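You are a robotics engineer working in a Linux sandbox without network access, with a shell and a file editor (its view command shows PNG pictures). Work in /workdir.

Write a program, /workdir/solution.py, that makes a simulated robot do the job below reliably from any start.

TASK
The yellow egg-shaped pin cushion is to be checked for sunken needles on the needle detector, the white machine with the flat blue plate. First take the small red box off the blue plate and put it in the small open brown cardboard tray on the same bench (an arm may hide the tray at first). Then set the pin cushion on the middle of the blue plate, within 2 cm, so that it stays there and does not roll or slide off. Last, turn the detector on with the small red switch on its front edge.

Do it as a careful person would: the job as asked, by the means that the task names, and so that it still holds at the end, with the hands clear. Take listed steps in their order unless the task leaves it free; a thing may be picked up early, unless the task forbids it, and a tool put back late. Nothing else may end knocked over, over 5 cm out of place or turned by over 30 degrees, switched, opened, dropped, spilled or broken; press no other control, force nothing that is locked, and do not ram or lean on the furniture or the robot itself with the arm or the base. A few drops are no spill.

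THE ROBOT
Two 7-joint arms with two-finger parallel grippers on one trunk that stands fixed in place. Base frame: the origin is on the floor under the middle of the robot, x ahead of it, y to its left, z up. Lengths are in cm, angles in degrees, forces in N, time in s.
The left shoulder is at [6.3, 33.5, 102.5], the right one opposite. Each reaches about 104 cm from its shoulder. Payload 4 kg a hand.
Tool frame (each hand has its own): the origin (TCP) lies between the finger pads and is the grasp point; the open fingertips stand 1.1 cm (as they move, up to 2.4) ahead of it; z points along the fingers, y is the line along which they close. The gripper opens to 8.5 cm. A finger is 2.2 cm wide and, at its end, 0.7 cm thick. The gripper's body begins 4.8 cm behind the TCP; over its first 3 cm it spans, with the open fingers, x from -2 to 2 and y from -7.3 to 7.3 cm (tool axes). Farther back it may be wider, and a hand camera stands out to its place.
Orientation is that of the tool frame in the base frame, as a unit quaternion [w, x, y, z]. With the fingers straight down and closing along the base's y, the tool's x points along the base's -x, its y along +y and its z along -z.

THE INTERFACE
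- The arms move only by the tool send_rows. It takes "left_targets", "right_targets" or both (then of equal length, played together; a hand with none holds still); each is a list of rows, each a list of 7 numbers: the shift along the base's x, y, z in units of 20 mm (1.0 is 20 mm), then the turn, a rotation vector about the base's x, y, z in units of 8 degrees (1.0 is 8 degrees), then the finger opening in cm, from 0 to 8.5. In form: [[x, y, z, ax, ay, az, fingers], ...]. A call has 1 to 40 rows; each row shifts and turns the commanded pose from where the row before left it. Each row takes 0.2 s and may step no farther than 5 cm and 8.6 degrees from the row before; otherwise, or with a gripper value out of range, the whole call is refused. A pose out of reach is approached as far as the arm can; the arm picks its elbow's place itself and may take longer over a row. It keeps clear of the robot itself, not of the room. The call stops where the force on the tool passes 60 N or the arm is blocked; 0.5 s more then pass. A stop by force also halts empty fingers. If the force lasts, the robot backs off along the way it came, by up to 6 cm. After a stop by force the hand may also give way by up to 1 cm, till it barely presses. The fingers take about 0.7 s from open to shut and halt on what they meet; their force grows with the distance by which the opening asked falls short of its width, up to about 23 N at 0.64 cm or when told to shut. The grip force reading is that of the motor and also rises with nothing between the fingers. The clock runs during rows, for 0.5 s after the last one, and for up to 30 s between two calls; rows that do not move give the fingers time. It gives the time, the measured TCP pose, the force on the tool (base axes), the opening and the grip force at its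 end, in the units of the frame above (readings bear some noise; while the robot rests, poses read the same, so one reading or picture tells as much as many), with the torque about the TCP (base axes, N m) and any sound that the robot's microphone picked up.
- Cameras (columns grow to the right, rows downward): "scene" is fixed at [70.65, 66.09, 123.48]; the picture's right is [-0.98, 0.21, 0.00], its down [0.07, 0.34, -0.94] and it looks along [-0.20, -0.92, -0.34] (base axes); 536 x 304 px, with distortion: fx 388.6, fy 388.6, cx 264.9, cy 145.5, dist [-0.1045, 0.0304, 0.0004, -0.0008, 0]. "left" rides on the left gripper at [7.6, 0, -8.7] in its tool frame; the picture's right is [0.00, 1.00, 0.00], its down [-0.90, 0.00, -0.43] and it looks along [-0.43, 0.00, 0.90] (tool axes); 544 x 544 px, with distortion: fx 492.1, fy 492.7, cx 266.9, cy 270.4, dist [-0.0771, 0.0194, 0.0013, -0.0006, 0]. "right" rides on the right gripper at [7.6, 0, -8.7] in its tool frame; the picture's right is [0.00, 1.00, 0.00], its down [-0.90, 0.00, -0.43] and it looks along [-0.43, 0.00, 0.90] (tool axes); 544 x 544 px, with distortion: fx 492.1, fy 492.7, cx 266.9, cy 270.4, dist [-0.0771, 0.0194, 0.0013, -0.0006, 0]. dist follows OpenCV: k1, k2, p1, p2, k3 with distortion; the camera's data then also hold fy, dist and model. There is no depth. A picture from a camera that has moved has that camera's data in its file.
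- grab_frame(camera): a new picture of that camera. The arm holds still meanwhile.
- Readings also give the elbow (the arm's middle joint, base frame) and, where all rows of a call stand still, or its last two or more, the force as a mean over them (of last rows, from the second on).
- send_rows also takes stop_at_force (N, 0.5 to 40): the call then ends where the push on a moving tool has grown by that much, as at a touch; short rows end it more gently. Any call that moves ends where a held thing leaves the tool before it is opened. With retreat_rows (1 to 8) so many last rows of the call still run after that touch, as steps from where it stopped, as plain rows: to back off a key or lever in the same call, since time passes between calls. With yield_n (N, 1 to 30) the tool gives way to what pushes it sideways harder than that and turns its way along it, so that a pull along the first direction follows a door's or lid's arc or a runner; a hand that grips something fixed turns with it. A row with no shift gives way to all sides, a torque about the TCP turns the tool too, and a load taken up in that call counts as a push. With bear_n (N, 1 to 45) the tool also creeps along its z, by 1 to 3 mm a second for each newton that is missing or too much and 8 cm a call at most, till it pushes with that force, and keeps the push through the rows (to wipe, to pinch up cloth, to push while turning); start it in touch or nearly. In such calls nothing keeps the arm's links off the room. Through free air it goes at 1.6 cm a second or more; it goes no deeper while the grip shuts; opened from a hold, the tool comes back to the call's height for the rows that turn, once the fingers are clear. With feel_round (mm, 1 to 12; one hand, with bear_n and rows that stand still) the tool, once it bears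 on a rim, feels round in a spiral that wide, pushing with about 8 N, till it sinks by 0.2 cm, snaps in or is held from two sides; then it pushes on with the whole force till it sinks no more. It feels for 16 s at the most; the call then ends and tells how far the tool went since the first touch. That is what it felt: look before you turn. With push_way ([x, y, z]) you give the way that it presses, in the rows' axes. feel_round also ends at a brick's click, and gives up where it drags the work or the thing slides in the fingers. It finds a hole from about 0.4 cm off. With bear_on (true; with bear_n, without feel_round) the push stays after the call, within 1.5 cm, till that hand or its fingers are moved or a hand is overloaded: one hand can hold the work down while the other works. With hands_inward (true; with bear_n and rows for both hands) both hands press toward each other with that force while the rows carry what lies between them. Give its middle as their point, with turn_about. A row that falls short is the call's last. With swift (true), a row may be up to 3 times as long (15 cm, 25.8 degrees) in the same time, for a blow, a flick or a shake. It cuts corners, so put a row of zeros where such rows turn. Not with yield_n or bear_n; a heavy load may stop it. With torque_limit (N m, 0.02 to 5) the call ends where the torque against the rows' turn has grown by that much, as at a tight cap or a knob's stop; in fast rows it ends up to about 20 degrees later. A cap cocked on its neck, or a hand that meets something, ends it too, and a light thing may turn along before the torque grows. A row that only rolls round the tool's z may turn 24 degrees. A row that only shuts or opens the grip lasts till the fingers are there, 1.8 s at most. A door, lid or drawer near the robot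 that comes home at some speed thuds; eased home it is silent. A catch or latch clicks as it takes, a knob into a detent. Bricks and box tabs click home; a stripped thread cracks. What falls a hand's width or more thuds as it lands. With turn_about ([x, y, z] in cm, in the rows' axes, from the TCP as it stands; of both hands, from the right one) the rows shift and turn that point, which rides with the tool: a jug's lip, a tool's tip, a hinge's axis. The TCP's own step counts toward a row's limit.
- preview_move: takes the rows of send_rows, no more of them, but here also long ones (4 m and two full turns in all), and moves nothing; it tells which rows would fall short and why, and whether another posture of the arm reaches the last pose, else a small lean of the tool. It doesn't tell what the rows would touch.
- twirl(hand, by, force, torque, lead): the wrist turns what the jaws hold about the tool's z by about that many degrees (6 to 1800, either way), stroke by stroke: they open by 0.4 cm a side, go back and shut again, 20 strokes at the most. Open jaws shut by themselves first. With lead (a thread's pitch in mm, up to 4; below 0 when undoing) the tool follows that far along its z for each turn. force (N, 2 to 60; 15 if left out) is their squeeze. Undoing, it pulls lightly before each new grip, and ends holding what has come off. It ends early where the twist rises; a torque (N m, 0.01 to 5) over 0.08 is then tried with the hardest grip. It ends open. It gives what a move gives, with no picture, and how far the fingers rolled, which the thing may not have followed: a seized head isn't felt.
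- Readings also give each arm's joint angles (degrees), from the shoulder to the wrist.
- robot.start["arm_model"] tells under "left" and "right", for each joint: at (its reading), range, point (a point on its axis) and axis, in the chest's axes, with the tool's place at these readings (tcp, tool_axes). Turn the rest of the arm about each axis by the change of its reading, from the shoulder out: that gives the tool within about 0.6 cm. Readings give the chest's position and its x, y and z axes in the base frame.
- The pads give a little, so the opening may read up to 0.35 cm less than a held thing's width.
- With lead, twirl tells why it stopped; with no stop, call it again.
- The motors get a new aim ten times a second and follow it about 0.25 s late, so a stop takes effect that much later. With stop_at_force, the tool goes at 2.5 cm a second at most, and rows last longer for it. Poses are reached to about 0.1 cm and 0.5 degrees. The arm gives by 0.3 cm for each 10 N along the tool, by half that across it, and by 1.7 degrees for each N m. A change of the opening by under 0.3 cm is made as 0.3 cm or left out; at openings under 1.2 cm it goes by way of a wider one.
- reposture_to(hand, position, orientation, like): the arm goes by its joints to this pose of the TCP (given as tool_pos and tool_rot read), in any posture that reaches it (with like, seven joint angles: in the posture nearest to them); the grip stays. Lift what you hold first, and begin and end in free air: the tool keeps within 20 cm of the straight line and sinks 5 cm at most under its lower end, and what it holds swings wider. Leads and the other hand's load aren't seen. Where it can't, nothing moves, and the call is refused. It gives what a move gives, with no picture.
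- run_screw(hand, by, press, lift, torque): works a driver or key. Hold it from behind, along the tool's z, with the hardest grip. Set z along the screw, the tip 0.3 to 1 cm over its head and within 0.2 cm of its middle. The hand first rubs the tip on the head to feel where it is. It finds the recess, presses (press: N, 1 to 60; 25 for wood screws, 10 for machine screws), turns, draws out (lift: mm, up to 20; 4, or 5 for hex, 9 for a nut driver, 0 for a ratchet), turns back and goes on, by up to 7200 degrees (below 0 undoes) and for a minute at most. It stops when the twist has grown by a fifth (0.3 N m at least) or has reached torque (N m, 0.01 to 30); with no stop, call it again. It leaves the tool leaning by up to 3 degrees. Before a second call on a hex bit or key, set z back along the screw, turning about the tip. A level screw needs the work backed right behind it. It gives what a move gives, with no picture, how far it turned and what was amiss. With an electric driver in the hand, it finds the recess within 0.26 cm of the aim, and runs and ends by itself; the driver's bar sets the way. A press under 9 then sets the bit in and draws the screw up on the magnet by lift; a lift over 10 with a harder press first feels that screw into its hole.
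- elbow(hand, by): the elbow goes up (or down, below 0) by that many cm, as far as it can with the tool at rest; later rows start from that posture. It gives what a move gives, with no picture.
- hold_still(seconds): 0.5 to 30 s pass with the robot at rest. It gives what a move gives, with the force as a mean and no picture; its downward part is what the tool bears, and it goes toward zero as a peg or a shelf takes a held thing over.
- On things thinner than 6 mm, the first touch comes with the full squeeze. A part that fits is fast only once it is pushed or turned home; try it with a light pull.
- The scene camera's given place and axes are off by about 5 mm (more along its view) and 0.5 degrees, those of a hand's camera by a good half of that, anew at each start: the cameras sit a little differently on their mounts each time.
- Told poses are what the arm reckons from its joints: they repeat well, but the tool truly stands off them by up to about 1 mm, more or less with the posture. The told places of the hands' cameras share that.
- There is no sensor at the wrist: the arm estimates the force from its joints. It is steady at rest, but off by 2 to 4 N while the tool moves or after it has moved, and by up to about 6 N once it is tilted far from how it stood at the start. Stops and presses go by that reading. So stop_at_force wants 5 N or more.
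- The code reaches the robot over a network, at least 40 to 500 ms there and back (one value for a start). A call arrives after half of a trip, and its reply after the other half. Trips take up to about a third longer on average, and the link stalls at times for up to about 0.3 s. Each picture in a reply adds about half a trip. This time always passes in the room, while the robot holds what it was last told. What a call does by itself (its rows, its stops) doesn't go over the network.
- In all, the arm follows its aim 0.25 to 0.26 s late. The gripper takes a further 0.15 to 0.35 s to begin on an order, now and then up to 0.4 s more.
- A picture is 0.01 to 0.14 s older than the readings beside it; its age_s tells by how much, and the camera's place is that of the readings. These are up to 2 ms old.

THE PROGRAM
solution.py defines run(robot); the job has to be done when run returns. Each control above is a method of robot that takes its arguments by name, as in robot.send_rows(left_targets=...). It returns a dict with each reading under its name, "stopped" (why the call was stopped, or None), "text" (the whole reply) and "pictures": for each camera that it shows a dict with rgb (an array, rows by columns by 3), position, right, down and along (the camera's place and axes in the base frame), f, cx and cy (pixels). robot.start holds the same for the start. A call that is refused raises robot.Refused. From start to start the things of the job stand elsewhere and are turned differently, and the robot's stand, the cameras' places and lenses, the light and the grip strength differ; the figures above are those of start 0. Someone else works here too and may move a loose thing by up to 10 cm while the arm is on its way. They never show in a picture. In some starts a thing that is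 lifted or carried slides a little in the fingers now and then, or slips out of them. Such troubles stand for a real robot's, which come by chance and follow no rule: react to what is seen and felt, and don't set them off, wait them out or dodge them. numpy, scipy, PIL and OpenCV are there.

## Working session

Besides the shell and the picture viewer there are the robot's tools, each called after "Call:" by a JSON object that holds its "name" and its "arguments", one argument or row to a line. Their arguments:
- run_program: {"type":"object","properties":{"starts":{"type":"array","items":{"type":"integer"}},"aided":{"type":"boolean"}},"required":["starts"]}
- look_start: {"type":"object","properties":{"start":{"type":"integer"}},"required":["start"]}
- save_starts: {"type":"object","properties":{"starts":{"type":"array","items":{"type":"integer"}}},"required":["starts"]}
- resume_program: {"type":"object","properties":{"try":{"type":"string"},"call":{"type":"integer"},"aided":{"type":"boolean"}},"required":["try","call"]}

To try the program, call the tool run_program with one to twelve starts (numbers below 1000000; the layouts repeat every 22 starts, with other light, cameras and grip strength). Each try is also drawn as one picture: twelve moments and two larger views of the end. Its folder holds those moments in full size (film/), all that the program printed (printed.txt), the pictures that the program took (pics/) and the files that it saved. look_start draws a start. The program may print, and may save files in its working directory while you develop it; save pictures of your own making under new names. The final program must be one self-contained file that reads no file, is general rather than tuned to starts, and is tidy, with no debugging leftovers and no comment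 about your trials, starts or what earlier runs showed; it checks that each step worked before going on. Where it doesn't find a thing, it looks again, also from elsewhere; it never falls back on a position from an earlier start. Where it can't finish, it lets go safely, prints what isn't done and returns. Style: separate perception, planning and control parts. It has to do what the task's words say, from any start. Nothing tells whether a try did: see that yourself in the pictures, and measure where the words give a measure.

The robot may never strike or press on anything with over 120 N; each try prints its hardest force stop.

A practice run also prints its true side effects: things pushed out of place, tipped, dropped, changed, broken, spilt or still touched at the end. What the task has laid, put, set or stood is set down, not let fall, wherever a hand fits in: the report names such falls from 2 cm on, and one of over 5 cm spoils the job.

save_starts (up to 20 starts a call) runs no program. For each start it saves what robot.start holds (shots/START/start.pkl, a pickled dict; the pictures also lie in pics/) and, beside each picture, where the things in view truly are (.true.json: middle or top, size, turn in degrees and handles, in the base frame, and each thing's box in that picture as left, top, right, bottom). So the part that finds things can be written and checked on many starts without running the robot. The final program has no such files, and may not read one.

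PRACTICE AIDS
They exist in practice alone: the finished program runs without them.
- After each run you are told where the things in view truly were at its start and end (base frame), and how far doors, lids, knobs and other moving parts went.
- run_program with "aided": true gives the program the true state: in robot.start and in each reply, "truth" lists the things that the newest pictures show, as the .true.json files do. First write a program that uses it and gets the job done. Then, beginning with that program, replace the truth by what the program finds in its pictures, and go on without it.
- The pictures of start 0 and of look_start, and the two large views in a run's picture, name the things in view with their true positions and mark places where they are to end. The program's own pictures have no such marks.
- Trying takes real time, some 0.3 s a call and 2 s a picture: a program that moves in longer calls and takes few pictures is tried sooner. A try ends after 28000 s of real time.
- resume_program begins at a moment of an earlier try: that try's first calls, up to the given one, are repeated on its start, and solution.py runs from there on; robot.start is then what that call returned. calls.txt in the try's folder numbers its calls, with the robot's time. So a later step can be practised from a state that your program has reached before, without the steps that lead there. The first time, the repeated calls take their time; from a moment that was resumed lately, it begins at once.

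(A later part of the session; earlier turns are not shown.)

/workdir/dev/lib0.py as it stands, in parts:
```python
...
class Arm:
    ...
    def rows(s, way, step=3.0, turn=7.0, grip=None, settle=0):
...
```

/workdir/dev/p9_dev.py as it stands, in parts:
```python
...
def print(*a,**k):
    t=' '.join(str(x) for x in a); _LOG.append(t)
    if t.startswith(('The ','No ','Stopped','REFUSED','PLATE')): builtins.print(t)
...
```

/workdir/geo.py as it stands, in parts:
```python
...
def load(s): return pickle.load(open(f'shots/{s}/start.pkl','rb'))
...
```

```bash
cd /workdir && cat dev/p2_perc.py
```

```text
# ======================================================================================
# Perception
# ======================================================================================

class Calibration:
    """What the hand camera's data leave out: its true seat on the mount and its colour cast."""

    def __init__(self):
        self.mount = np.zeros(6)     # shift and rotation vector, in the camera's axes
        self.cast = np.zeros(3)      # log of the colour that white takes on


class View:
    """One undistorted picture of the hand camera, with the hand's own fingers masked out."""

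    def __init__(self, picture, calibration, tool_pos, tool_rot, opening):
        self.calibration = calibration
        self.focal = np.array([picture['f'], picture.get('fy', picture['f'])])
        self.middle = np.array([picture['cx'], picture['cy']])
        matrix = np.eye(3)
        matrix[[0, 1], [0, 1]], matrix[:2, 2] = self.focal, self.middle
        rgb = cv2.undistort(np.ascontiguousarray(picture['rgb']), matrix,
                            np.array(picture.get('dist', np.zeros(5)), float))
        self.log_rgb = np.log(cv2.GaussianBlur(rgb.astype(np.float32), (0, 0), 0.9) + 4)
        self.told_place = np.array(picture['position'], float)
        self.told_axes = Rotation.from_matrix(
            np.array([picture['right'], picture['down'], picture['along']]).T)
        self.hidden = np.ones(rgb.shape[:2], bool)
        self.hidden[3:-3, 3:-3] = False
        for a, b in hand_parts(opening):
            self.hide(tool_pos + tool_rot.apply((a + b) / 2 + CUBE * (np.abs(b - a) + 0.5)))

    def pose(self):
        mount = self.calibration.mount
        return (self.told_place + self.told_axes.apply(mount[:3]),
                (self.told_axes * Rotation.from_rotvec(mount[3:], degrees=True)).as_matrix())

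    def project(self, points):
        place, axes = self.pose()
        local = (points - place) @ axes
        return local[..., :2] / np.maximum(local[..., 2:], 1.0) * self.focal + self.middle

    def rays(self, pixels):
        place, axes = self.pose()
        flat = (np.asarray(pixels, float) - self.middle) / self.focal
        return place, flat @ axes[:, :2].T + axes[:, 2]

    def on_level(self, pixels, height):
        place, rays = self.rays(pixels)
        return place + rays * (height - place[2]) / np.minimum(rays[..., 2:], -1e-3)

    def pixel_size(self, point):
        place, axes = self.pose()
        return max(float((point - place) @ axes[:, 2]), 1.0) / self.focal[0]

    def region(self, points):
        """Mask of the convex body that these points span."""
        mask = np.zeros(self.hidden.shape, np.uint8)
        cv2.fillConvexPoly(mask, cv2.convexHull(np.rint(self.project(points)).astype(np.int32)), 1)
        return mask > 0

    def hide(self, points):
        self.hidden |= self.region(points)

    def colour(self, name):
        """Mask of one colour, judged by channel ratios so that brightness does not matter."""
        red, green, blue = np.moveaxis(self.log_rgb - self.calibration.cast, 2, 0)
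        redness, warmth = red - green, green - blue
        mask = {
            'blue': lambda: (blue - red > 0.28) & (warmth < -0.1),
            'red': lambda: (redness > 0.5) & (redness - warmth > 0.4),
            'yellow': lambda: (warmth - redness > 0.36) & (warmth > 0.55) & (redness > 0.04),
            'orange': lambda: (redness > 0.31) & (warmth > 0.3) & (np.abs(warmth - redness) < 0.3),
            'brown': lambda: (redness > 0.08) & (redness < 0.33) & (warmth > 0.12) & (warmth < 0.6),
            'grey': lambda: (np.abs(redness) < 0.13) & (np.abs(warmth) < 0.15),
        }[name]()
        return mask & ~self.hidden

    def ground_plan(self, layers, origin, cell, cells, height):
        """Picture layers resampled on a level square grid: columns along x, rows along y."""
        x, y = np.meshgrid(np.arange(cells) * cell + origin[0], np.arange(cells) * cell + origin[1])
        pixels = self.project(np.dstack([x, y, np.full_like(x, height)])).astype(np.float32)
        return [cv2.remap(layer.astype(np.float32), pixels[..., 0], pixels[..., 1], cv2.INTER_LINEAR)
                for layer in layers]


def grown(mask, pixels):
    kernel = cv2.getStructuringElement(cv2.MORPH_ELLIPSE, (2 * pixels + 1,) * 2)
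    return cv2.dilate(mask.astype(np.uint8), kernel) > 0


def blobs(mask, min_pixels, bridge=0, most=6):
    """The largest connected parts of a mask; gaps of up to twice `bridge` pixels do not part them."""
    count, labels = cv2.connectedComponents(grown(mask, bridge).astype(np.uint8))
    areas = np.bincount(labels[mask], minlength=count)
    return [(labels == i) & mask for i in np.argsort(-areas)[:most] if areas[i] >= min_pixels]


def outline(mask):
    contours, _ = cv2.findContours(mask.astype(np.uint8), cv2.RETR_EXTERNAL, cv2.CHAIN_APPROX_NONE)
    return np.vstack(contours).reshape(-1, 2)


def bounding_block(points, foot, height):
    """The smallest upright block round these points, its longer side first."""
    (x, y), (a, b), angle = cv2.minAreaRect(points[:, :2].astype(np.float32))
    return Block(np.array([x, y, foot + height / 2]), angle if a >= b else angle + 90,
                 (max(a, b), min(a, b), height))


# ---- the plate, which also serves to calibrate the camera ------------------------------

def plate_edge(view):
    """Pixels where the largest blue area meets its white frame, and the frame's colour."""
    found = blobs(view.colour('blue'), 8000, most=1)
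    if not found:
        return None
    pixels = outline(found[0])
    area = view.region(view.on_level(pixels, view.pose()[0][2] - 30))
    brightness = view.log_rgb.mean(axis=2)
    frame = grown(area, 6) & ~grown(area, 3) & ~grown(view.hidden, 3)
    frame &= brightness > np.median(brightness[found[0]]) + 0.3
    keep = (grown(frame, 5) & ~grown(view.hidden, 4))[pixels[:, 1], pixels[:, 0]]
    if keep.sum() < 300:
        return None
    white = np.median(view.log_rgb[frame], axis=0)
    return pixels[keep][::4], white - white.mean()


def edge_misfit(view, pixels, plate):
    """How far the outer side of each edge pixel lies from the plate's rim, in cm."""
    local = plate.local(view.on_level(pixels, plate.centre[2]))[:, :2]
    return (np.abs(local) - np.array(plate.size[:2]) / 2).max(axis=1) + 0.6 * view.pixel_size(plate.centre)


def plate_block(pose):
    return Block(np.array(pose[:3]), float(pose[3]), (*PLATE_SIZE, 0.0))


def find_plate(view):
    """The plate from one view, its distance taken from its size; its yaw points away from the robot."""
    edge = plate_edge(view)
    if edge is None:
        return None
    pixels, camera = edge[0], view.pose()[0]
    rough = bounding_block(view.on_level(pixels, camera[2] - 30), camera[2] - 30, 0.0)
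    fits = []
    for side, quarter in product((0, 1), (0, 90)):
        centre = camera + (rough.centre - camera) * PLATE_SIZE[side] / max(rough.size[side], 1.0)
        fits.append(least_squares(lambda pose: edge_misfit(view, pixels, plate_block(pose)),
                                  [*centre, rough.yaw + quarter], loss='soft_l1', f_scale=0.2))
    best = min(fits, key=lambda fit: fit.cost)
    plate = plate_block([*best.x[:3], wrap(best.x[3], 180)])
    reached = plate.local(view.on_level(pixels, plate.centre[2]))[:, :2] / PLATE_SIZE
    sides_seen = np.sum(np.concatenate([(reached > 0.48).sum(0), (reached < -0.48).sum(0)]) > 15)
    return plate if sides_seen >= 3 and np.percentile(np.abs(best.fun), 75) < 0.4 else None


def calibrate(views, plate):
    """Fit the plate's pose and the camera's seat to several views together. Returns the plate."""
    edges = [(view, edge) for view in views if (edge := plate_edge(view))]
    calibration = views[0].calibration
    calibration.cast = np.mean([edge[1] for _, edge in edges], axis=0)

    def misfit(values):
        calibration.mount = values[4:]
        seen = [edge_misfit(view, edge[0], plate_block(values)) for view, edge in edges]
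        return np.concatenate([*seen, values[4:7] * 0.4, values[7:] * 0.4])

    fit = least_squares(misfit, [*plate.centre, plate.yaw, *calibration.mount],
                        loss='soft_l1', f_scale=0.15)
    calibration.mount = fit.x[4:]
    return plate_block(fit.x)


# ---- box and cushion: a model's silhouette fitted to a patch of colour -----------------

class Silhouette:
    """A patch described by how far it reaches in each of a fan of directions."""
    DIRECTIONS = np.array([heading(angle)[:2] for angle in range(0, 360, 10)])

    def __init__(self, view, mask):
        self.view = view
        self.pixels = outline(mask)
        reach = self.pixels @ self.DIRECTIONS.T
        self.reach = reach.max(axis=0) + 0.5
        at_cover = grown(view.hidden, 2)[self.pixels[:, 1], self.pixels[:, 0]]
        self.cut_off = np.any((reach > self.reach - 1.5) & at_cover[:, None], axis=0)

    def misfit(self, points):
        """How far a body overreaches the patch, in cm; it may where the patch is cut off."""
        excess = (self.view.project(points) @ self.DIRECTIONS.T).max(axis=0) - self.reach
        excess[self.cut_off] = np.minimum(excess[self.cut_off], 0)
        return excess * self.view.pixel_size(points.mean(axis=0))


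def fit_resting(silhouette, shape, level, extra=()):
    """Fit place and yaw of shape(*extra), a cloud of points, resting on this level."""
    def placed(values):
        points = turn('z', values[2]).apply(shape(*values[3:]))
        return points + [values[0], values[1], level - points[:, 2].min()]

    height = np.ptp(shape(*extra)[:, 2])
    rough = bounding_block(silhouette.view.on_level(silhouette.pixels, level + 0.7 * height), 0, 0)
    fit = least_squares(lambda values: silhouette.misfit(placed(values)),
                        [*rough.centre[:2], rough.yaw, *extra], loss='soft_l1', f_scale=0.1,
                        x_scale=[1, 1, 15] + [30] * len(extra), max_nfev=40)
    size = tuple(np.ptp(shape(*fit.x[3:]), axis=0))
    block = Block(np.array([*fit.x[:2], level + size[2] / 2]), float(fit.x[2]), size)
    return float(np.abs(fit.fun[~silhouette.cut_off]).mean()), block


def best_resting(view, masks, shapes, bench):
    """The best fit among patches, shapes and the levels that the bench and its things offer."""
    best, least = None, 0.3
    for mask in masks:
        silhouette = Silhouette(view, mask)
        if silhouette.cut_off.mean() > 0.45:
            continue
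        for (shape, extra, handicap), level in product(shapes, bench.levels()):
            error, block = fit_resting(silhouette, shape, level, extra)
            support = bench.level_at(block.centre)
            if 0.01 < abs(support - level) < 1.0:
                error, block = fit_resting(silhouette, shape, support, extra)
            error += handicap + 0.1 * (abs(support - block.foot) > 1.0)
            if error < least:
                best, least = block, error
    return best


def find_box(view, bench):
    red = view.colour('red')
    pixel = view.pixel_size(view.on_level(view.middle, bench.plate.top))
    labels = [label for label in blobs(view.colour('grey'), 0.5 / pixel ** 2, most=30)
              if label.sum() * pixel ** 2 < 22]
    masks = []
    for patch in blobs(red, 0.6 / pixel ** 2, bridge=round(0.3 / pixel), most=4):
        around = grown(patch, 4)
        touching = [label for label in labels if np.any(label & around)]
        masks += [patch, np.any([patch, *touching], axis=0)] if touching else [patch]
    masks = [mask for mask in masks if cv2.contourArea(cv2.convexHull(outline(mask))) * pixel ** 2 > 6]
    long, wide, thick = BOX_SIZE
    attitudes = [((long, wide, thick), 0.0), ((long, thick, wide), 0.02), ((wide, thick, long), 0.04)]
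    shapes = [(lambda size=size: CUBE * size, (), handicap) for size, handicap in attitudes]
    return best_resting(view, masks, shapes, bench)


def cushion_surface(count=700):
    height = np.linspace(-1, 1, count)
    angle = np.arange(count) * np.pi * (3 - np.sqrt(5))
    ring = np.sqrt(1 - height ** 2)
    points = np.column_stack([ring * np.cos(angle), ring * np.sin(angle), height])
    points /= np.linalg.norm(points, CUSHION_EXPONENT, axis=1, keepdims=True)
    return points * CUSHION_SIZE / 2


CUSHION_SURFACE = cushion_surface()


def find_cushion(view, bench):
    """The cushion, lying flat or rolled part of the way onto its side."""
    pixel = view.pixel_size(view.on_level(view.middle, bench.plate.top))
    solid = grown(~grown(~view.colour('yellow'), 2), 2)
    shapes = [(lambda: CUSHION_SURFACE, (), 0.0),
              (lambda roll: turn('x', roll).apply(CUSHION_SURFACE), (60.0,), 0.03)]
    return best_resting(view, blobs(solid, 12 / pixel ** 2, most=3), shapes, bench)


def agreement(view, colour, points):
    """Overlap (0 to 1) between the patch of a colour and a body that is expected there."""
    expected = view.region(points) & ~view.hidden
    patches = [patch for patch in blobs(view.colour(colour), 200, bridge=3) if np.any(patch & expected)]
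    if not patches:
        return 0.0
    seen = np.zeros(expected.shape, np.uint8)
    cv2.fillConvexPoly(seen, cv2.convexHull(outline(np.any(patches, axis=0))), 1)
    seen = (seen > 0) & ~view.hidden
    return float(np.sum(seen & expected) / np.sum(seen | expected))


# ---- tray, neighbouring machine and switch ---------------------------------------------

def tray_scores(view, middle, cells, yaws, sides):
    """For each yaw: a frame at `middle`, a grid of offsets in it, and how well the tray fits at each."""
    cell, rim = 0.2, middle[2] + TRAY_SIZE[2] / 2
    sigma = 0.08 / view.pixel_size(np.array([*middle[:2], rim]))
    layers = view.ground_plan(
        [cv2.GaussianBlur(view.log_rgb.mean(axis=2), (0, 0), sigma), ~grown(view.hidden, 6),
         view.colour('brown') | view.colour('red')], middle[:2] - cell * cells / 2, cell, cells, rim)
    half = np.rint((np.array(TRAY_SIZE[:2]) - 0.4) / 2 / cell).astype(int)
    offsets = (np.indices((cells, cells))[::-1] - cells / 2) * cell
    for yaw in yaws:
        matrix = cv2.getRotationMatrix2D((cells / 2, cells / 2), float(yaw), 1.0)
        turned = (cv2.warpAffine(layer, matrix, (cells, cells)) for layer in layers)
        yield Block(middle, float(yaw), TRAY_SIZE), offsets, rim_score(*turned, half, sides)


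def find_tray(view, bench):
    """The tray: a brown rectangle with four sharp edges at the height of its rim."""
    middle = view.on_level(view.middle, bench.level + TRAY_SIZE[2]) - TRAY_SIZE[2] / 2 * UP
    best, most = None, 0.55
    for frame, offsets, score in tray_scores(view, middle, 340, range(0, 180, 3), sides=4):
        if score.max() > most:
            most = score.max()
            best = replace(frame, centre=frame.point(*offsets.reshape(2, -1)[:, score.argmax()]))
    DBG.append(most)
    return best


def shows_tray(view, tray):
    """Whether a close view, which may leave out a side, still shows the tray in this place."""
    DBG.append([max(score[np.hypot(*offsets) < 0.7].max() for _, offsets, score in tray_scores(view, tray.centre, 150, tray.yaw + np.array([-2, 0, 2]), sides=3))])
    return any(score[np.hypot(*offsets) < 0.7].max() > 0.68 for _, offsets, score in
               tray_scores(view, tray.centre, 150, tray.yaw + np.array([-2, 0, 2]), sides=3))


def rim_score(light, seen, brown, half, sides):
    """For each cell, how much an unturned rectangle round it looks like the tray (0 to 1)."""
    def mean(layer, size):
        return cv2.blur(layer, tuple(int(n) for n in size), borderType=cv2.BORDER_CONSTANT)

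    sharpness, shown = [], []
    for axis in (0, 1):
        step = np.abs(np.roll(light, 1, axis) - np.roll(light, -1, axis))
        across = np.array([1, 0] if axis == 0 else [0, 1])
        edge = cv2.dilate(np.clip((step - 0.04) / 0.2, 0, 1) * (seen > 0.99),
                          np.ones(1 + 2 * across, np.uint8))
        side = 1 + 2 * across * half
        visible = mean(seen, side)
        strength = mean(cv2.blur(edge, tuple(int(n) for n in 3 - 2 * across)), side)
        for shift in (half[1 - axis], -half[1 - axis]):
            sharpness.append(np.roll(strength / np.maximum(visible, 0.2), shift, axis))
            shown.append(np.roll(visible, shift, axis) > (0.5 if sides == 4 else 0.2))
    sharpness, shown = np.array(sharpness), np.array(shown)
    count = shown.sum(axis=0)
    average = (sharpness * shown).sum(axis=0) / np.maximum(count, 1)
    weakest = np.where(shown, sharpness, 1).min(axis=0)
    brownness = mean(brown, 2 * half - 3) / np.maximum(mean(seen, 2 * half - 3), 0.1)
    return (count >= sides) * (average + weakest) / 2 * np.clip((brownness - 0.4) / 0.35, 0, 1)


def find_winder(view, bench):
    """The orange machine beside the detector, as far as it shows; it is only an obstacle."""
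    pixel = view.pixel_size(view.on_level(view.middle, bench.plate.top))
    for patch in blobs(grown(~grown(~view.colour('orange'), 3), 3), 100 / pixel ** 2, bridge=4, most=2):
        points = view.on_level(outline(patch), bench.level + WINDER_HEIGHT - 1.0)
        block = bounding_block(points, bench.level, WINDER_HEIGHT)
        if not (bench.tray and bench.tray.covers(block.centre)):
            return block
    return None


def cap_pixel(view, plate):
    """Where a view shows the switch's red cap, which stands out before the detector's front edge."""
    strip = Block(plate.point(-PLATE_SIZE[0] / 2 - 3.0, 0, -PIVOT_DEPTH), plate.yaw, (3.5, PLATE_SIZE[1], 4.0))
    pixel = view.pixel_size(strip.centre)
    for patch in blobs(view.colour('red'), 0.7 / pixel ** 2, most=10):
        middle = np.argwhere(patch).mean(axis=0)[::-1]
        whole = not np.any(grown(patch, 2) & view.hidden)
        if whole and patch.sum() * pixel ** 2 < 4.5 and strip.covers(view.on_level(middle, strip.centre[2])):
            return middle
    return None


def find_switch(views, plate):
    """The middle of the switch's cap and whether the lever is up; None unless the views agree.

    The lever rests either up or down, and only at the right height do the views' rays meet.
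    The place is taken from the last view, which should be the one from straight above.
    """
    sightings = [(view, pixel) for view in views if (pixel := cap_pixel(view, plate)) is not None]
    if len(sightings) < 2:
        return None
    options = []
    for is_on in (False, True):
        rise = LEVER_LENGTH * np.sin(np.radians(LEVER_SWING if is_on else -LEVER_SWING))
        places = np.array([view.on_level(pixel, plate.top - PIVOT_DEPTH + rise) for view, pixel in sightings])
        options.append((np.linalg.norm(np.ptp(places, axis=0)), places[-1], is_on))
    (apart, cap, is_on), (otherwise, *_) = sorted(options, key=lambda option: option[0])
    DBG.append((apart,otherwise))
    return (cap, is_on) if apart < 0.8 and otherwise > apart + 0.2 else None


FINDERS = {'tray': find_tray, 'box': find_box, 'cushion': find_cushion}


class Bench:
    """What is known of the bench and the things on it."""

    def __init__(self, plate):
        self.level = plate.top - PLATE_HEIGHT
        self.tray = self.winder = self.box = self.cushion = None
        self.place_detector(plate)

    def place_detector(self, plate):
        self.plate = plate
        self.goal = plate.point(PLATE_COVERED / 2, 0)
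        self.detector = Block(plate.point(5.5, 0, -PLATE_HEIGHT / 2), plate.yaw, (44.0, 28.0, PLATE_HEIGHT))
        self.display = Block(plate.point(23.0, 0, 3.6), plate.yaw, (9.5, 28.0, 7.2))

    def update(self, view):
        """Take down whatever a view shows, and return the names of the loose things in it."""
        plate = find_plate(view)
        if plate and abs(plate.top - self.plate.top) < 0.6 and flat_distance(plate.centre, self.plate.centre) > 0.8:
            self.place_detector(replace(plate, centre=np.array([*plate.centre[:2], self.plate.top])))
            DBG.append(print('PLATE MOVED',plate))
        seen = set()
        for name, finder in FINDERS.items():
            if thing := finder(view, self):
                setattr(self, name, thing)
                seen.add(name)
        winder = find_winder(view, self)
        if winder and (not self.winder or np.prod(winder.size) > np.prod(self.winder.size)):
            self.winder = winder
        return seen

    def levels(self):
        return self.level, self.plate.top

    def level_at(self, point):
        """Height of the surface that carries a thing at this place."""
        if self.detector.covers(point):
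            return self.plate.top
        if self.tray and self.tray.covers(point):
            return self.level + TRAY_FLOOR
        if self.winder and self.winder.covers(point):
            return self.plate.top
        return self.level

    def obstacles(self, without):
        blocks = [self.detector, self.display, self.winder]
        blocks += [getattr(self, name) for name in ('box', 'cushion') if name != without]
        if self.tray:
            long, wide, high = self.tray.size
            for sign in (-1, 1):
                blocks += [Block(self.tray.point(sign * (long / 2 - 0.2), 0), self.tray.yaw, (TRAY_WALL, wide, high)),
                           Block(self.tray.point(0, sign * (wide / 2 - 0.2)), self.tray.yaw, (long, TRAY_WALL, high))]
        return [block for block in blocks if block]
```

```bash
cd /workdir && cat lg.sh stat.sh brief.sh dev/lib.py dev/sub.py sh.py; ls runs; bash lg.sh 010_start31 20 45; echo; bash lg.sh 010_start22 15 45
```

```text
# lg.sh RUN from to : compact log
awk -v a=$2 -v b=$3 '/^[0-9]+ /{n=$1} n>=a&&n<=b' $1/log.txt | sed -E 's/ (switch|tray)\[[^]]*\][^ ]*//g; s/ E \[[^]]*\]//; s/STOP stopped in row ([0-9]+) \(right hand\): the force on the tool changed.*/touch r\1/; s/STOP stopped in row ([0-9]+) \(right hand\): the held thing left.*/LEFT r\1/; s/np.float64//g; s/([0-9]\.[0-9]{2})[0-9]+/\1/g; s/  +/ /g' | grep -v "^ tray" | cut -c1-130
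for r in "$@"; do echo "== $r $(grep -c PIC $r/log.txt) pics; agree $(grep agreement $r/log.txt | awk '{printf $2" "}'); tray $(grep shows_tray $r/log.txt | sed -E 's/.*float64\((....).*/\1/' | xargs); sw $(grep find_switch $r/log.txt | sed -E 's/np.float64//g; s/([0-9]\.[0-9]{2})[0-9]+/\1/g; s/.*\]\), //; s/[()]//g' | xargs) ; left $(grep -c 'held thing left' $r/log.txt) click $(grep -c click $r/log.txt)"; done
# brief.sh RUN : key lines
grep -E "STOP|REFUSED|^The |^No |^Stopped|^Done|plan_grasp|agreement|shows_tray|find_switch|heard|Error|Traceback" $(ls $1/log.txt $1/printed.txt 2>/dev/null | head -1) | sed -E 's/stopped in row ([0-9]+) \(right hand\): the force on the tool changed.*/touch r\1/; s/np.float64//g; s/([0-9]\.[0-9]{2})[0-9]+/\1/g' | cut -c1-170
import sys,pickle,time
sys.path.insert(0,'/workdir')
from solution import *
import solution
from builtins import print
def mk(s,cal): return View(s['pic'],cal,s['pos'],Rotation.from_quat(s['rot']),s['open'])
def th(s,n):
    for t in s['truth']:
        if t['name']==n and 'centre' in t: return t
def setup(run):
    S=pickle.load(open(run+'/shots.pkl','rb')); cal=Calibration()
    V=[mk(s,cal) for s in S[:4]]
    B=Bench(calibrate(V,find_plate(V[0])))
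    return S,cal,B
def sub(p,*pairs):
    s=open(p).read()
    for a,b in pairs:
        assert a in s,(p,a)
        s=s.replace(a,b)
    open(p,'w').write(s)
def between(p,a,b,new):
    s=open(p).read(); i=s.index(a); j=s.index(b,i)
    open(p,'w').write(s[:i]+new+s[j:])
import sys,pickle,cv2,numpy as np
S=pickle.load(open(sys.argv[1]+'/shots.pkl','rb'));w=int(sys.argv[2]);cols=int(sys.argv[3])
sel=sys.argv[4:]
ims=[]
for i,s in enumerate(S):
    if s['tag'] in sel or str(i) in sel:
        im=cv2.resize(s['pic']['rgb'][:,:,::-1],(w,w),interpolation=cv2.INTER_AREA).copy();cv2.putText(im,f"{i} {s['tag']}",(3,14),0,.5,(0,255,0),1);ims.append(im)
while len(ims)%cols: ims.append(np.zeros_like(ims[0]))
cv2.imwrite('v/a.png',np.vstack([np.hstack(ims[i:i+cols]) for i in range(0,len(ims),cols)]))
002_start1
003_start0
004_start0
005_start10
005_start8
006_start0
006_start8
007_start1
007_start2
007_start3
007_start4
007_start5
007_start6
007_start7
007_start8
008_start2
009_start6
010_start10
010_start11
010_start22
010_start23
010_start24
010_start25
010_start26
010_start30
010_start31
010_start9
awk: fatal: cannot open file `010_start31/log.txt' for reading: No such file or directory
awk: fatal: cannot open file `010_start22/log.txt' for reading: No such file or directory
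```

```bash
cd /workdir && bash lg.sh runs/010_start31 18 45; echo; bash lg.sh runs/010_start22 15 45; ls runs/010_start31; grep -n "" runs/010_start31/calls.txt | sed -n 25,36p | cut -c1-250
```

```text
18 send 58.8 [73.01, -44.97, 95.56] F [-1.2, 0.4, -1.2] op 8.51 0.0 
19 send 64.1 [73.09, -44.97, 86.24] F [-0.2, 0.1, 1.4] op 8.51 0.1 touch r17
The hand met something on its way down to the box.
20 send 66.4 [72.93, -44.99, 95.49] F [-1.1, 0.4, -0.1] op 8.51 0.0 
21 repo 68.1 [69.69, -44.99, 105.99] F [0.8, 0.1, -1.2] op 8.51 0.1 
22 PIC8 box[75.3, -37.7, 84.1]-89.0/0 cushion[52.2, -23.6, 80.7]91.0/0
 box B[ 75.2 -37.6 84.16] 92 [6. 4. 2.2] 
23 repo 70.6 [71.5, -37.61, 105.94] F [0.7, 1.1, 0.0] op 8.51 0.1 
24 PIC9 box[75.3, -37.7, 84.1]-89.0/0 cushion[52.2, -23.6, 80.7]91.0/0
 box B[ 75.19 -37.61 84.16] 91 [6. 4. 2.2] 
 plan_grasp G P[ 74.79 -37.62 85.57] 1 16 op 8.5 w 6.0 firm True 
25 repo 73.4 [74.78, -37.61, 95.55] F [-0.3, 0.7, 0.7] op 8.51 0.1 
26 PIC10 box[75.3, -37.7, 84.1]-89.0/0 cushion[52.2, -23.6, 80.7]91.0/0
 box B[ 75.18 -37.67 84.16] 91 [6. 4. 2.2] 
 plan_grasp G P[ 74.77 -37.67 85.57] 1 16 op 8.5 w 6.0 firm True 
27 send 75.2 [74.75, -37.73, 95.58] F [0.0, 1.4, 0.8] op 8.51 0.1 
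28 send 80.1 [74.82, -37.72, 85.51] F [-1.8, 0.6, 1.9] op 8.51 0.0 
29 PIC11 box[75.3, -37.7, 84.1]-89.0/0 cushion[52.2, -23.6, 80.7]91.0/0
 agreement 0.92 
30 send 83.6 [74.82, -37.7, 85.65] F [-1.0, 0.6, 3.0] op 5.5 16.2 ['heard: crack']
31 send 85.5 [74.81, -37.68, 88.92] F [-0.4, 0.3, -0.8] op 5.5 15.8 
32 send 90.1 [61.1, -8.48, 88.88] F [0.1, 0.0, 0.2] op 5.5 15.5 
33 PIC12 box[61.5, -8.5, 87.3]-102.0/0 cushion[52.2, -23.6, 80.7]91.0/0
 shows_tray True [(0.82)]
34 send 94.1 [61.13, -8.56, 82.59] F [-0.9, 2.4, 0.9] op 5.5 16.2 
35 send 98.1 [61.12, -8.52, 80.96] F [-0.8, 1.4, 0.3] op 5.5 16.2 touch r16
36 send 100.9 [61.14, -8.49, 80.96] F [-0.7, 1.6, 0.3] op 8.48 0.1 
37 send 103.2 [61.11, -8.51, 91.01] F [-0.6, 0.9, -1.0] op 8.48 0.0 
38 repo 105.0 [57.86, -8.56, 102.41] F [0.1, 0.6, -0.3] op 8.48 0.0 
39 PIC13 box[61.6, -8.6, 79.4]-102.0/0 cushion[52.2, -23.6, 80.7]91.0/0
 box B[61.51 -8.49 79.46] 78 [6. 4. 2.2] 
Done: put the red box in the tray.
40 repo 109.3 [48.39, -23.49, 102.55] F [0.7, 2.2, 0.4] op 8.48 0.1 
41 PIC14 box[61.6, -8.6, 79.4]-102.0/0 cushion[52.2, -23.6, 80.7]91.0/0
 box B[61.49 -8.2 79.46] 80 [6. 4. 2.2] 
 cushion B[ 52.08 -23.5 80.81] 1 [9. 7. 5.5] 
 plan_grasp G P[ 52.18 -23.49 80.45] 1 15 op 8.5 w 7.0 firm True 
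42 repo 115.4 [52.2, -23.44, 90.43] F [-0.3, 0.6, 0.1] op 8.48 0.0 
43 PIC15 box[61.6, -8.6, 79.4]-102.0/0 cushion[52.2, -23.6, 80.7]91.0/0
 cushion B[ 52.1 -23.55 80.81] -0 [9. 7. 5.5] 
 plan_grasp G P[ 52.2 -23.55 80.45] -0 15 op 8.5 w 7.0 firm True 
44 send 118.7 [52.18, -23.56, 90.47] F [-0.5, 0.5, -0.5] op 8.48 0.1 
45 send 123.7 [52.18, -23.62, 80.42] F [0.1, 0.8, 0.3] op 8.48 0.0 

15 PIC6 box[73.5, -40.0, 84.1]-90.0/0 cushion[61.9, -15.9, 80.7]5.0/0
 box B[ 73.48 -40. 84.17] 90 [6. 4. 2.2] 
 plan_grasp G P[ 73.07 -40. 85.58] -0 16 op 8.5 w 6.0 firm True 
16 repo 57.0 [73.09, -39.98, 95.54] F [-0.4, 1.5, 0.1] op 8.52 0.0 
17 PIC7 box[73.5, -40.0, 84.1]-90.0/0 cushion[61.9, -15.9, 80.7]5.0/0
 box B[ 73.48 -40.03 84.17] 90 [6. 4. 2.2] 
 plan_grasp G P[ 73.07 -40.03 85.58] -0 16 op 8.5 w 6.0 firm True 
18 send 58.7 [73.1, -40.1, 95.62] F [-0.7, 1.4, 0.6] op 8.52 0.1 
19 send 63.6 [73.05, -40.06, 85.58] F [-0.4, 0.0, 0.1] op 8.52 0.0 
20 PIC8 box[73.5, -40.0, 84.1]-90.0/0 cushion[61.9, -15.9, 80.7]5.0/0
 agreement 0.93 
21 send 66.2 [73.05, -40.06, 85.63] F [-0.6, -0.2, 0.6] op 5.92 18.3 
22 send 67.9 [73.02, -40.0, 88.66] F [1.0, 0.3, -1.5] op 5.92 18.3 
23 send 73.7 [55.85, -0.29, 88.56] F [1.4, 0.9, -1.2] op 5.92 18.6 
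24 PIC9 box[55.9, -0.8, 86.7]-168.0/0 cushion[61.9, -15.9, 80.7]5.0/0
 shows_tray False [(0.66)]
Stopped: the tray was lost from sight. Not done: put the red box in the tray; set the pin cushion on the middle of the plate; turn
25 send 77.7 [55.81, -0.35, 82.35] F [1.7, -1.5, 0.4] op 5.92 18.6 
26 send 80.6 [55.8, -0.29, 81.3] F [0.0, 1.1, 0.9] op 5.92 17.9 touch r10
27 send 82.2 [55.81, -0.28, 81.3] F [0.9, 0.9, 0.9] op 5.92 18.2 touch r4
28 send 84.7 [55.8, -0.3, 81.27] F [1.0, 1.1, 0.2] op 8.52 0.1 
29 send 87.0 [55.85, -0.35, 91.28] F [1.2, 0.0, 1.1] op 8.52 0.1 
calls.txt
film
film.png
log.txt
pics
printed.txt
shots.pkl
solution.py
25:25 73.4 s reposture_to
26:26 73.7 s grab_frame
27:27 75.2 s send_rows
28:28 80.1 s send_rows
29:29 80.4 s grab_frame
30:30 83.6 s send_rows
31:31 85.5 s send_rows
32:32 90.1 s send_rows
33:33 90.5 s grab_frame
34:34 94.1 s send_rows
35:35 98.1 s send_rows
36:36 100.9 s send_rows
```

```bash
cd /workdir/runs && for r in 00[2-9]* 010*; do [ -f $r/log.txt ] && { echo -n "$r: "; grep -A1 "agreement" $r/log.txt | grep send | sed -E 's/.* op ([0-9.]+) ([0-9.]+) E \[[^]]*\](.*)/\1@\2\3;/' | tr -d '\n' | cut -c1-200; echo -n " SW "; grep -E " op (1|0)\.[0-9]+ " $r/log.txt | sed -E 's/.* op ([0-9.]+) ([0-9.]+) .*/\1@\2/' | xargs; }; done; cat 010_start31/printed.txt; ls 010_start31/pics | head -50
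```

```text
009_start6: 5.92@15.4  ;7.16@3.0 STOP stopped in row 4 (right hand): the held thing left the tool; the commanded pose is now the measured one ;5.24@10.8  ;
 SW 1.51@0.1 1.51@0.0 1.51@0.1 1.44@0.0 1.51@0.1 1.51@0.1 1.4@19.6 1.4@19.6
010_start10: 5.87@23.5  ;5.12@11.1  ;
 SW 1.39@15.9 1.39@15.7
010_start11: 5.84@26.4  ;5.15@11.2  ;
 SW 1.4@18.7 1.4@18.7
010_start22: 5.92@18.3  ;
 SW 
010_start23: 5.75@21.1  ;5.08@9.7  ;
 SW 1.4@18.5 1.4@18.5
010_start24: 5.89@22.2  ;5.08@9.0  ;
 SW 1.39@19.7 1.39@19.8
010_start25: 5.85@31.8  ;5.17@9.9  ;
 SW 1.41@20.9 1.41@21.4
010_start26: 5.92@16.0  ;5.92@17.8  ;5.92@17.4  ;5.25@10.2  ;
 SW 1.4@17.7 1.4@17.3
010_start30: 5.89@23.7  ;5.13@13.7  ;
 SW 1.4@15.8 1.4@15.4
010_start31: 5.5@16.2  ['heard: crack'];4.64@29.9  ;5.06@9.8  ;
 SW 1.41@17.9 1.41@18.7
010_start9: 5.89@23.5  ;5.15@9.5  ;
 SW 1.41@18.4 1.41@18.1
The hand met something on its way down to the box.
The cushion slipped out of the fingers.
000_left.json
000_left.png
000_right.json
000_right.png
000_scene.json
000_scene.png
005_right.json
005_right.png
008_right.json
008_right.png
011_right.json
011_right.png
014_right.json
014_right.png
017_right.json
017_right.png
019_right.json
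019_right.png
022_right.json
022_right.png
024_right.json
024_right.png
030_right.json
030_right.png
033_right.json
033_right.png
035_right.json
035_right.png
039_right.json
039_right.png
044_right.json
044_right.png
052_right.json
052_right.png
055_right.json
055_right.png
058_right.json
058_right.png
062_right.json
062_right.png
071_right.json
071_right.png
073_right.json
073_right.png
077_right.json
077_right.png
089_right.json
089_right.png
091_right.json
091_right.png
```

```bash
cd /workdir && for r in runs/007*; do echo -n "$r: "; grep -A1 "agreement" $r/printed.txt | grep send | sed -E 's/.* op ([0-9.]+) ([0-9.]+) E \[[^]]*\](.*)/\1@\2;/' | tr -d '\n' | cut -c1-200; echo; done
cat > solution.py <<'EOF'
def run(robot):
    def fingers(*ops):
        r=robot.send_rows(right_targets=[[0.0]*6+[o] for o in ops])
        heard=[x for x in r['text'].split('\n') if 'heard' in x]
        print(ops[-1],'->',r['right_opening'],r['right_finger_force'],r['right_ft_force'],heard,r['stopped'])
        return heard
    for t in (6.1,6.0,5.9,5.8,5.7,5.6,5.5,5.4,5.3,5.2):
        robot.send_rows(right_targets=[[0.0]*6+[6.6]]*2)
        if fingers(t,t): break
EOF
```

```text
runs/007_start1: 5.77@26.8;4.93@21.9;

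runs/007_start2: 5.87@27.4;5.21@8.0;3.84@1.7;2.6@0.1;5.21@7.7;

runs/007_start3: 5.92@20.2;5.41@9.3;

runs/007_start4: 5.88@36.2;5.84@36.0;5.01@9.6;5.2@8.5;3.8@0.0;5.2@5.9;

runs/007_start5: 5.88@26.5;5.24@6.5;

runs/007_start6: 5.92@18.6;5.63@12.6;

runs/007_start7: 5.89@19.5;5.24@8.1;

runs/007_start8: 5.89@24.5;5.2@7.8;
```

Call:
{"name": "resume_program", "arguments": {
  "try": "010_start31",
  "call": 29
}}

```text
start 31: the program ran to its end; ended at 115 s after 20 calls; force stops 0; side effects: hook box is still touched; picture: runs/011_start31/film.png
truly, at the start (base frame, cm): hook box middle [73.5, -45.0, 84.1], turned -90.0 degrees; bits tray top [61.5, -8.5, 78.5], turned -101.0 degrees; pin cushion middle [52.2, -23.6, 80.7], turned 91.0 degrees; needle detector plate top [73.5, -45.0, 83.0], turned -90.0 degrees; needle detector power switch middle [54.9, -55.0, 80.1], turned to -0.0 degrees (shut 0.0, open 50.0); bits tray middle [61.5, -8.5, 80.5], turned -101.0 degrees; empty spool middle [56.0, 8.0, 79.2], turned -90.0 degrees; jacket on a hanger middle [22.7, -77.1, 109.1], turned -92.0 degrees; ribbon winder zero key middle [70.7, -16.0, 81.0], slid to -0.0 (shut 0.0, open 0.4); work ticket middle [51.5, -33.0, 78.1], its own corners [[49.5, -29.2, 78.0], [48.5, -36.1, 78.0], [53.5, -36.8, 78.0], [54.5, -29.9, 78.0]], 100% lying open; blazer button middle [57.7, 15.8, 78.5], turned -60.0 degrees; button dish middle [56.0, 19.0, 78.6], turned -90.0 degrees; ribbon winder crank middle [81.8, -7.0, 90.5], turned to 0.0 degrees (shut 0.0, open 360.0); jacket on a hanger middle [14.6, -77.2, 109.1], turned -89.0 degrees; take-up turntable middle [78.5, -16.0, 83.9], turned to 0.0 degrees (shut 0.0, open 360.0); ribbon winder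 middle [78.5, -7.0, 82.7], turned -90.0 degrees
truly, at the end (base frame, cm): hook box middle [75.3, -37.7, 84.1], turned -89.0 degrees; bits tray top [61.5, -8.5, 78.5], turned -101.0 degrees; pin cushion middle [52.2, -23.6, 80.7], turned 91.0 degrees; needle detector plate top [73.5, -45.0, 83.0], turned -90.0 degrees; needle detector middle [78.5, -45.0, 84.2], turned -90.0 degrees; take-up turntable middle [78.5, -16.0, 83.9], turned to 0.0 degrees (shut 0.0, open 360.0); ribbon winder zero key middle [70.7, -16.0, 81.0], slid to -0.0 (shut 0.0, open 0.4); ribbon winder middle [78.5, -7.0, 82.7], turned -90.0 degrees; ribbon winder crank middle [81.8, -7.0, 90.5], turned to 0.0 degrees (shut 0.0, open 360.0); needle detector cord middle [105.2, -27.7, 80.5]; bits tray middle [61.5, -8.5, 80.5], turned -101.0 degrees; needle detector plug middle [109.5, -25.0, 91.0], turned -90.0 degrees; bagged skirt middle [64.0, -74.0, 79.6], turned -87.0 degrees; sixth row fourth notion drawer middle [98.7, -38.7, 117.0], slid to 0.0 (shut 0.0, open 12.8); trouser pack middle [93.0, -74.0, 79.8], turned -92.0 degrees; sixth row third notion drawer middle [98.7, -24.9, 117.0], slid to 0.0 (shut 0.0, open 12.8)
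truly, parts that move: needle detector power switch turns from 0 (shut) to 50 (open) degrees: -0 at the start, -0 to -0 on the way, -0 at the end; ribbon winder zero key slides from 0 (shut) to 4 (open) mm: -0 at the start, -0 to -0 on the way, -0 at the end; ribbon winder crank turns from 0 (shut) to 360 (open) degrees: 0 at the start, 0 to 0 on the way, 0 at the end; take-up turntable turns from 0 (shut) to 360 (open) degrees: 0 at the start, 0 to 0 on the way, 0 at the end; sixth row fourth notion drawer slides from 0 (shut) to 128 (open) mm: 0 at the start, 0 to 0 on the way, 0 at the end; sixth row fifth notion drawer slides from 0 (shut) to 128 (open) mm: 0 at the start, 0 to 0 on the way, 0 at the end; sixth row third notion drawer slides from 0 (shut) to 128 (open) mm: 0 at the start, 0 to 0 on the way, 0 at the end; fifth row fourth notion drawer slides from 0 (shut) to 128 (open) mm: 0 at the start, 0 to 0 on the way, 0 at the end
6.1 -> 6.11 0.1 [-1.8, 0.6, 1.9] [] None
6.0 -> 6.05 0.1 [-1.9, 0.3, 2.0] [] None
5.9 -> 6.02 2.1 [-2.0, 0.3, 2.2] [] None
5.8 -> 6.4 2.2 [-1.7, 0.1, 1.7] [] stopped in row 2 (right hand): the held thing left the tool; the commanded pose is now the measured one
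5.7 -> 5.73 1.1 [-1.6, 0.0, 1.6] [] None
5.6 -> 5.73 2.9 [-1.6, 0.3, 1.8] [] None
5.5 -> 5.7 6.6 [-1.7, 0.2, 1.9] [] None
5.4 -> 5.63 13.0 [-1.9, 0.2, 2.1] [] None
5.3 -> 5.63 18.9 [0.0, 1.0, 0.6] [] None
5.2 -> 5.6 24.5 [-0.2, 1.0, 1.0] [] None
```

```bash
cd /workdir && python3 - <<'EOF'
import cv2,numpy as np,pickle
ims=[]
for r,i in (('010_start31',11),('010_start31',12),('010_start22',8),('010_start22',9)):
    S=pickle.load(open(f'runs/{r}/shots.pkl','rb'))
    ims.append(S[i]['pic']['rgb'][:,:,::-1])
cv2.imwrite('v/a.png',np.vstack([np.hstack(ims[:2]),np.hstack(ims[2:])]))
EOF
cat > solution.py <<'EOF'
def run(robot):
    def fingers(*ops):
        r=robot.send_rows(right_targets=[[0.0]*6+[o] for o in ops])
        heard=[x for x in r['text'].split('\n') if 'heard' in x]
        print(ops[-1],'->',r['right_opening'],r['right_finger_force'],r['right_ft_force'],heard,r['stopped'])
        return heard
    fingers(6.3,5.75,5.2,5.2)
EOF
```

```text
(no output)
```

View /workdir/v/a.png

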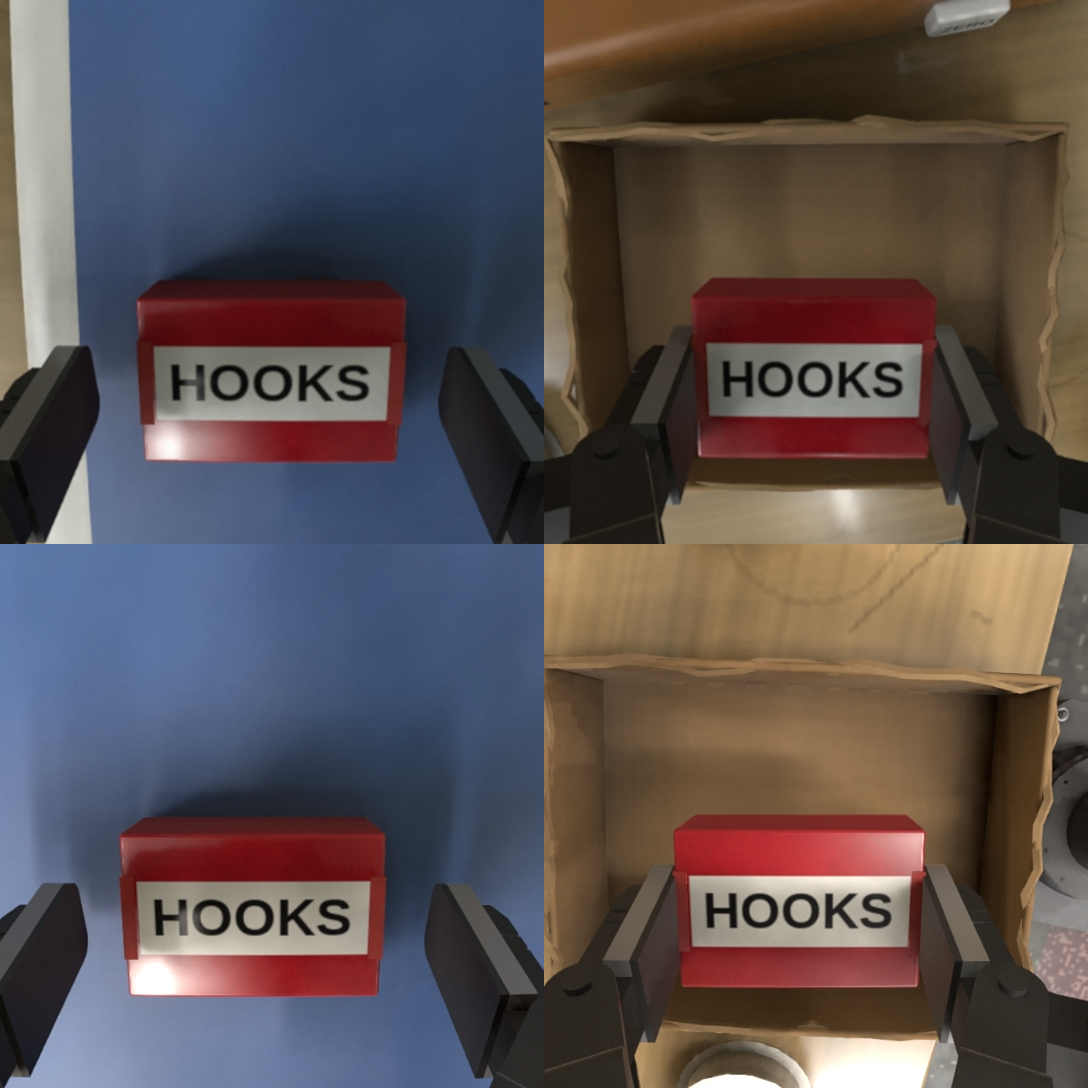

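Call:
{"name": "resume_program", "arguments": {
  "try": "010_start31",
  "call": 29
}}

```text
start 31: the program ran to its end; ended at 84 s after 1 calls; force stops 0; side effects: hook box broken; hook box is still touched; picture: runs/012_start31/film.png
truly, at the start (base frame, cm): hook box middle [73.5, -45.0, 84.1], turned -90.0 degrees; bits tray top [61.5, -8.5, 78.5], turned -101.0 degrees; pin cushion middle [52.2, -23.6, 80.7], turned 91.0 degrees; needle detector plate top [73.5, -45.0, 83.0], turned -90.0 degrees; needle detector power switch middle [54.9, -55.0, 80.1], turned to -0.0 degrees (shut 0.0, open 50.0); bits tray middle [61.5, -8.5, 80.5], turned -101.0 degrees; empty spool middle [56.0, 8.0, 79.2], turned -90.0 degrees; jacket on a hanger middle [22.7, -77.1, 109.1], turned -92.0 degrees; ribbon winder zero key middle [70.7, -16.0, 81.0], slid to -0.0 (shut 0.0, open 0.4); work ticket middle [51.5, -33.0, 78.1], its own corners [[49.5, -29.2, 78.0], [48.5, -36.1, 78.0], [53.5, -36.8, 78.0], [54.5, -29.9, 78.0]], 100% lying open; blazer button middle [57.7, 15.8, 78.5], turned -60.0 degrees; button dish middle [56.0, 19.0, 78.6], turned -90.0 degrees; ribbon winder crank middle [81.8, -7.0, 90.5], turned to 0.0 degrees (shut 0.0, open 360.0); jacket on a hanger middle [14.6, -77.2, 109.1], turned -89.0 degrees; take-up turntable middle [78.5, -16.0, 83.9], turned to 0.0 degrees (shut 0.0, open 360.0); ribbon winder middle [78.5, -7.0, 82.7], turned -90.0 degrees
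truly, at the end (base frame, cm): hook box middle [75.3, -37.6, 84.1], turned -89.0 degrees; bits tray top [61.5, -8.5, 78.5], turned -101.0 degrees; pin cushion middle [52.2, -23.6, 80.7], turned 91.0 degrees; needle detector plate top [73.5, -45.0, 83.0], turned -90.0 degrees; needle detector middle [78.5, -45.0, 84.2], turned -90.0 degrees; take-up turntable middle [78.5, -16.0, 83.9], turned to 0.0 degrees (shut 0.0, open 360.0); ribbon winder zero key middle [70.7, -16.0, 81.0], slid to -0.0 (shut 0.0, open 0.4); ribbon winder middle [78.5, -7.0, 82.7], turned -90.0 degrees; ribbon winder crank middle [81.8, -7.0, 90.5], turned to 0.0 degrees (shut 0.0, open 360.0); needle detector cord middle [105.2, -27.7, 80.5]; bits tray middle [61.5, -8.5, 80.5], turned -101.0 degrees; needle detector plug middle [109.5, -25.0, 91.0], turned -90.0 degrees; bagged skirt middle [64.0, -74.0, 79.6], turned -87.0 degrees; sixth row fourth notion drawer middle [98.7, -38.7, 117.0], slid to 0.0 (shut 0.0, open 12.8); trouser pack middle [93.0, -74.0, 79.8], turned -92.0 degrees; sixth row third notion drawer middle [98.7, -24.9, 117.0], slid to 0.0 (shut 0.0, open 12.8)
truly, parts that move: needle detector power switch turns from 0 (shut) to 50 (open) degrees: -0 at the start, -0 to -0 on the way, -0 at the end; ribbon winder zero key slides from 0 (shut) to 4 (open) mm: -0 at the start, -0 to -0 on the way, -0 at the end; ribbon winder crank turns from 0 (shut) to 360 (open) degrees: 0 at the start, 0 to 0 on the way, 0 at the end; take-up turntable turns from 0 (shut) to 360 (open) degrees: 0 at the start, 0 to 0 on the way, 0 at the end; sixth row fourth notion drawer slides from 0 (shut) to 128 (open) mm: 0 at the start, 0 to 0 on the way, 0 at the end; sixth row third notion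 drawer slides from 0 (shut) to 128 (open) mm: 0 at the start, 0 to 0 on the way, 0 at the end
5.2 -> 5.5 16.2 [-1.0, 0.6, 3.0] ['heard: crack'] None
```

```bash
cd /workdir && cat > solution.py <<'EOF'
def run(robot):
    def go(rows):
        r=robot.send_rows(right_targets=rows)
        heard=[x for x in r['text'].split('\n') if 'heard' in x]
        return f"{rows[-1][-1]}>{r['right_opening']}@{r['right_finger_force']}"+(' HEARD' if heard else '')+(' STOP' if r['stopped'] else '')
    def f(*ops): return go([[0.0]*6+[o] for o in ops])
    first=True
    for seq in ((6.1,5.8),(6.2,5.9,5.6),(6.3,6.0,5.7),(6.1,5.8,5.5),(6.3,6.0,5.7,5.4)):
        out=[f(7.0,7.0,7.0)]
        for t in seq: out.append(f(t,t))
        out.append('up '+go([[0,0,0.25,0,0,0,t]]*4))
        g=robot.grab_frame(camera='right')
        b=[x for x in g['truth'] if x['name']=='hook box']
        if first: print(b); first=False
        out.append(str(b[0]['centre']))
        out.append('down '+go([[0,0,-0.25,0,0,0,t]]*4))
        print(*out)
EOF
```

```text
(no output)
```

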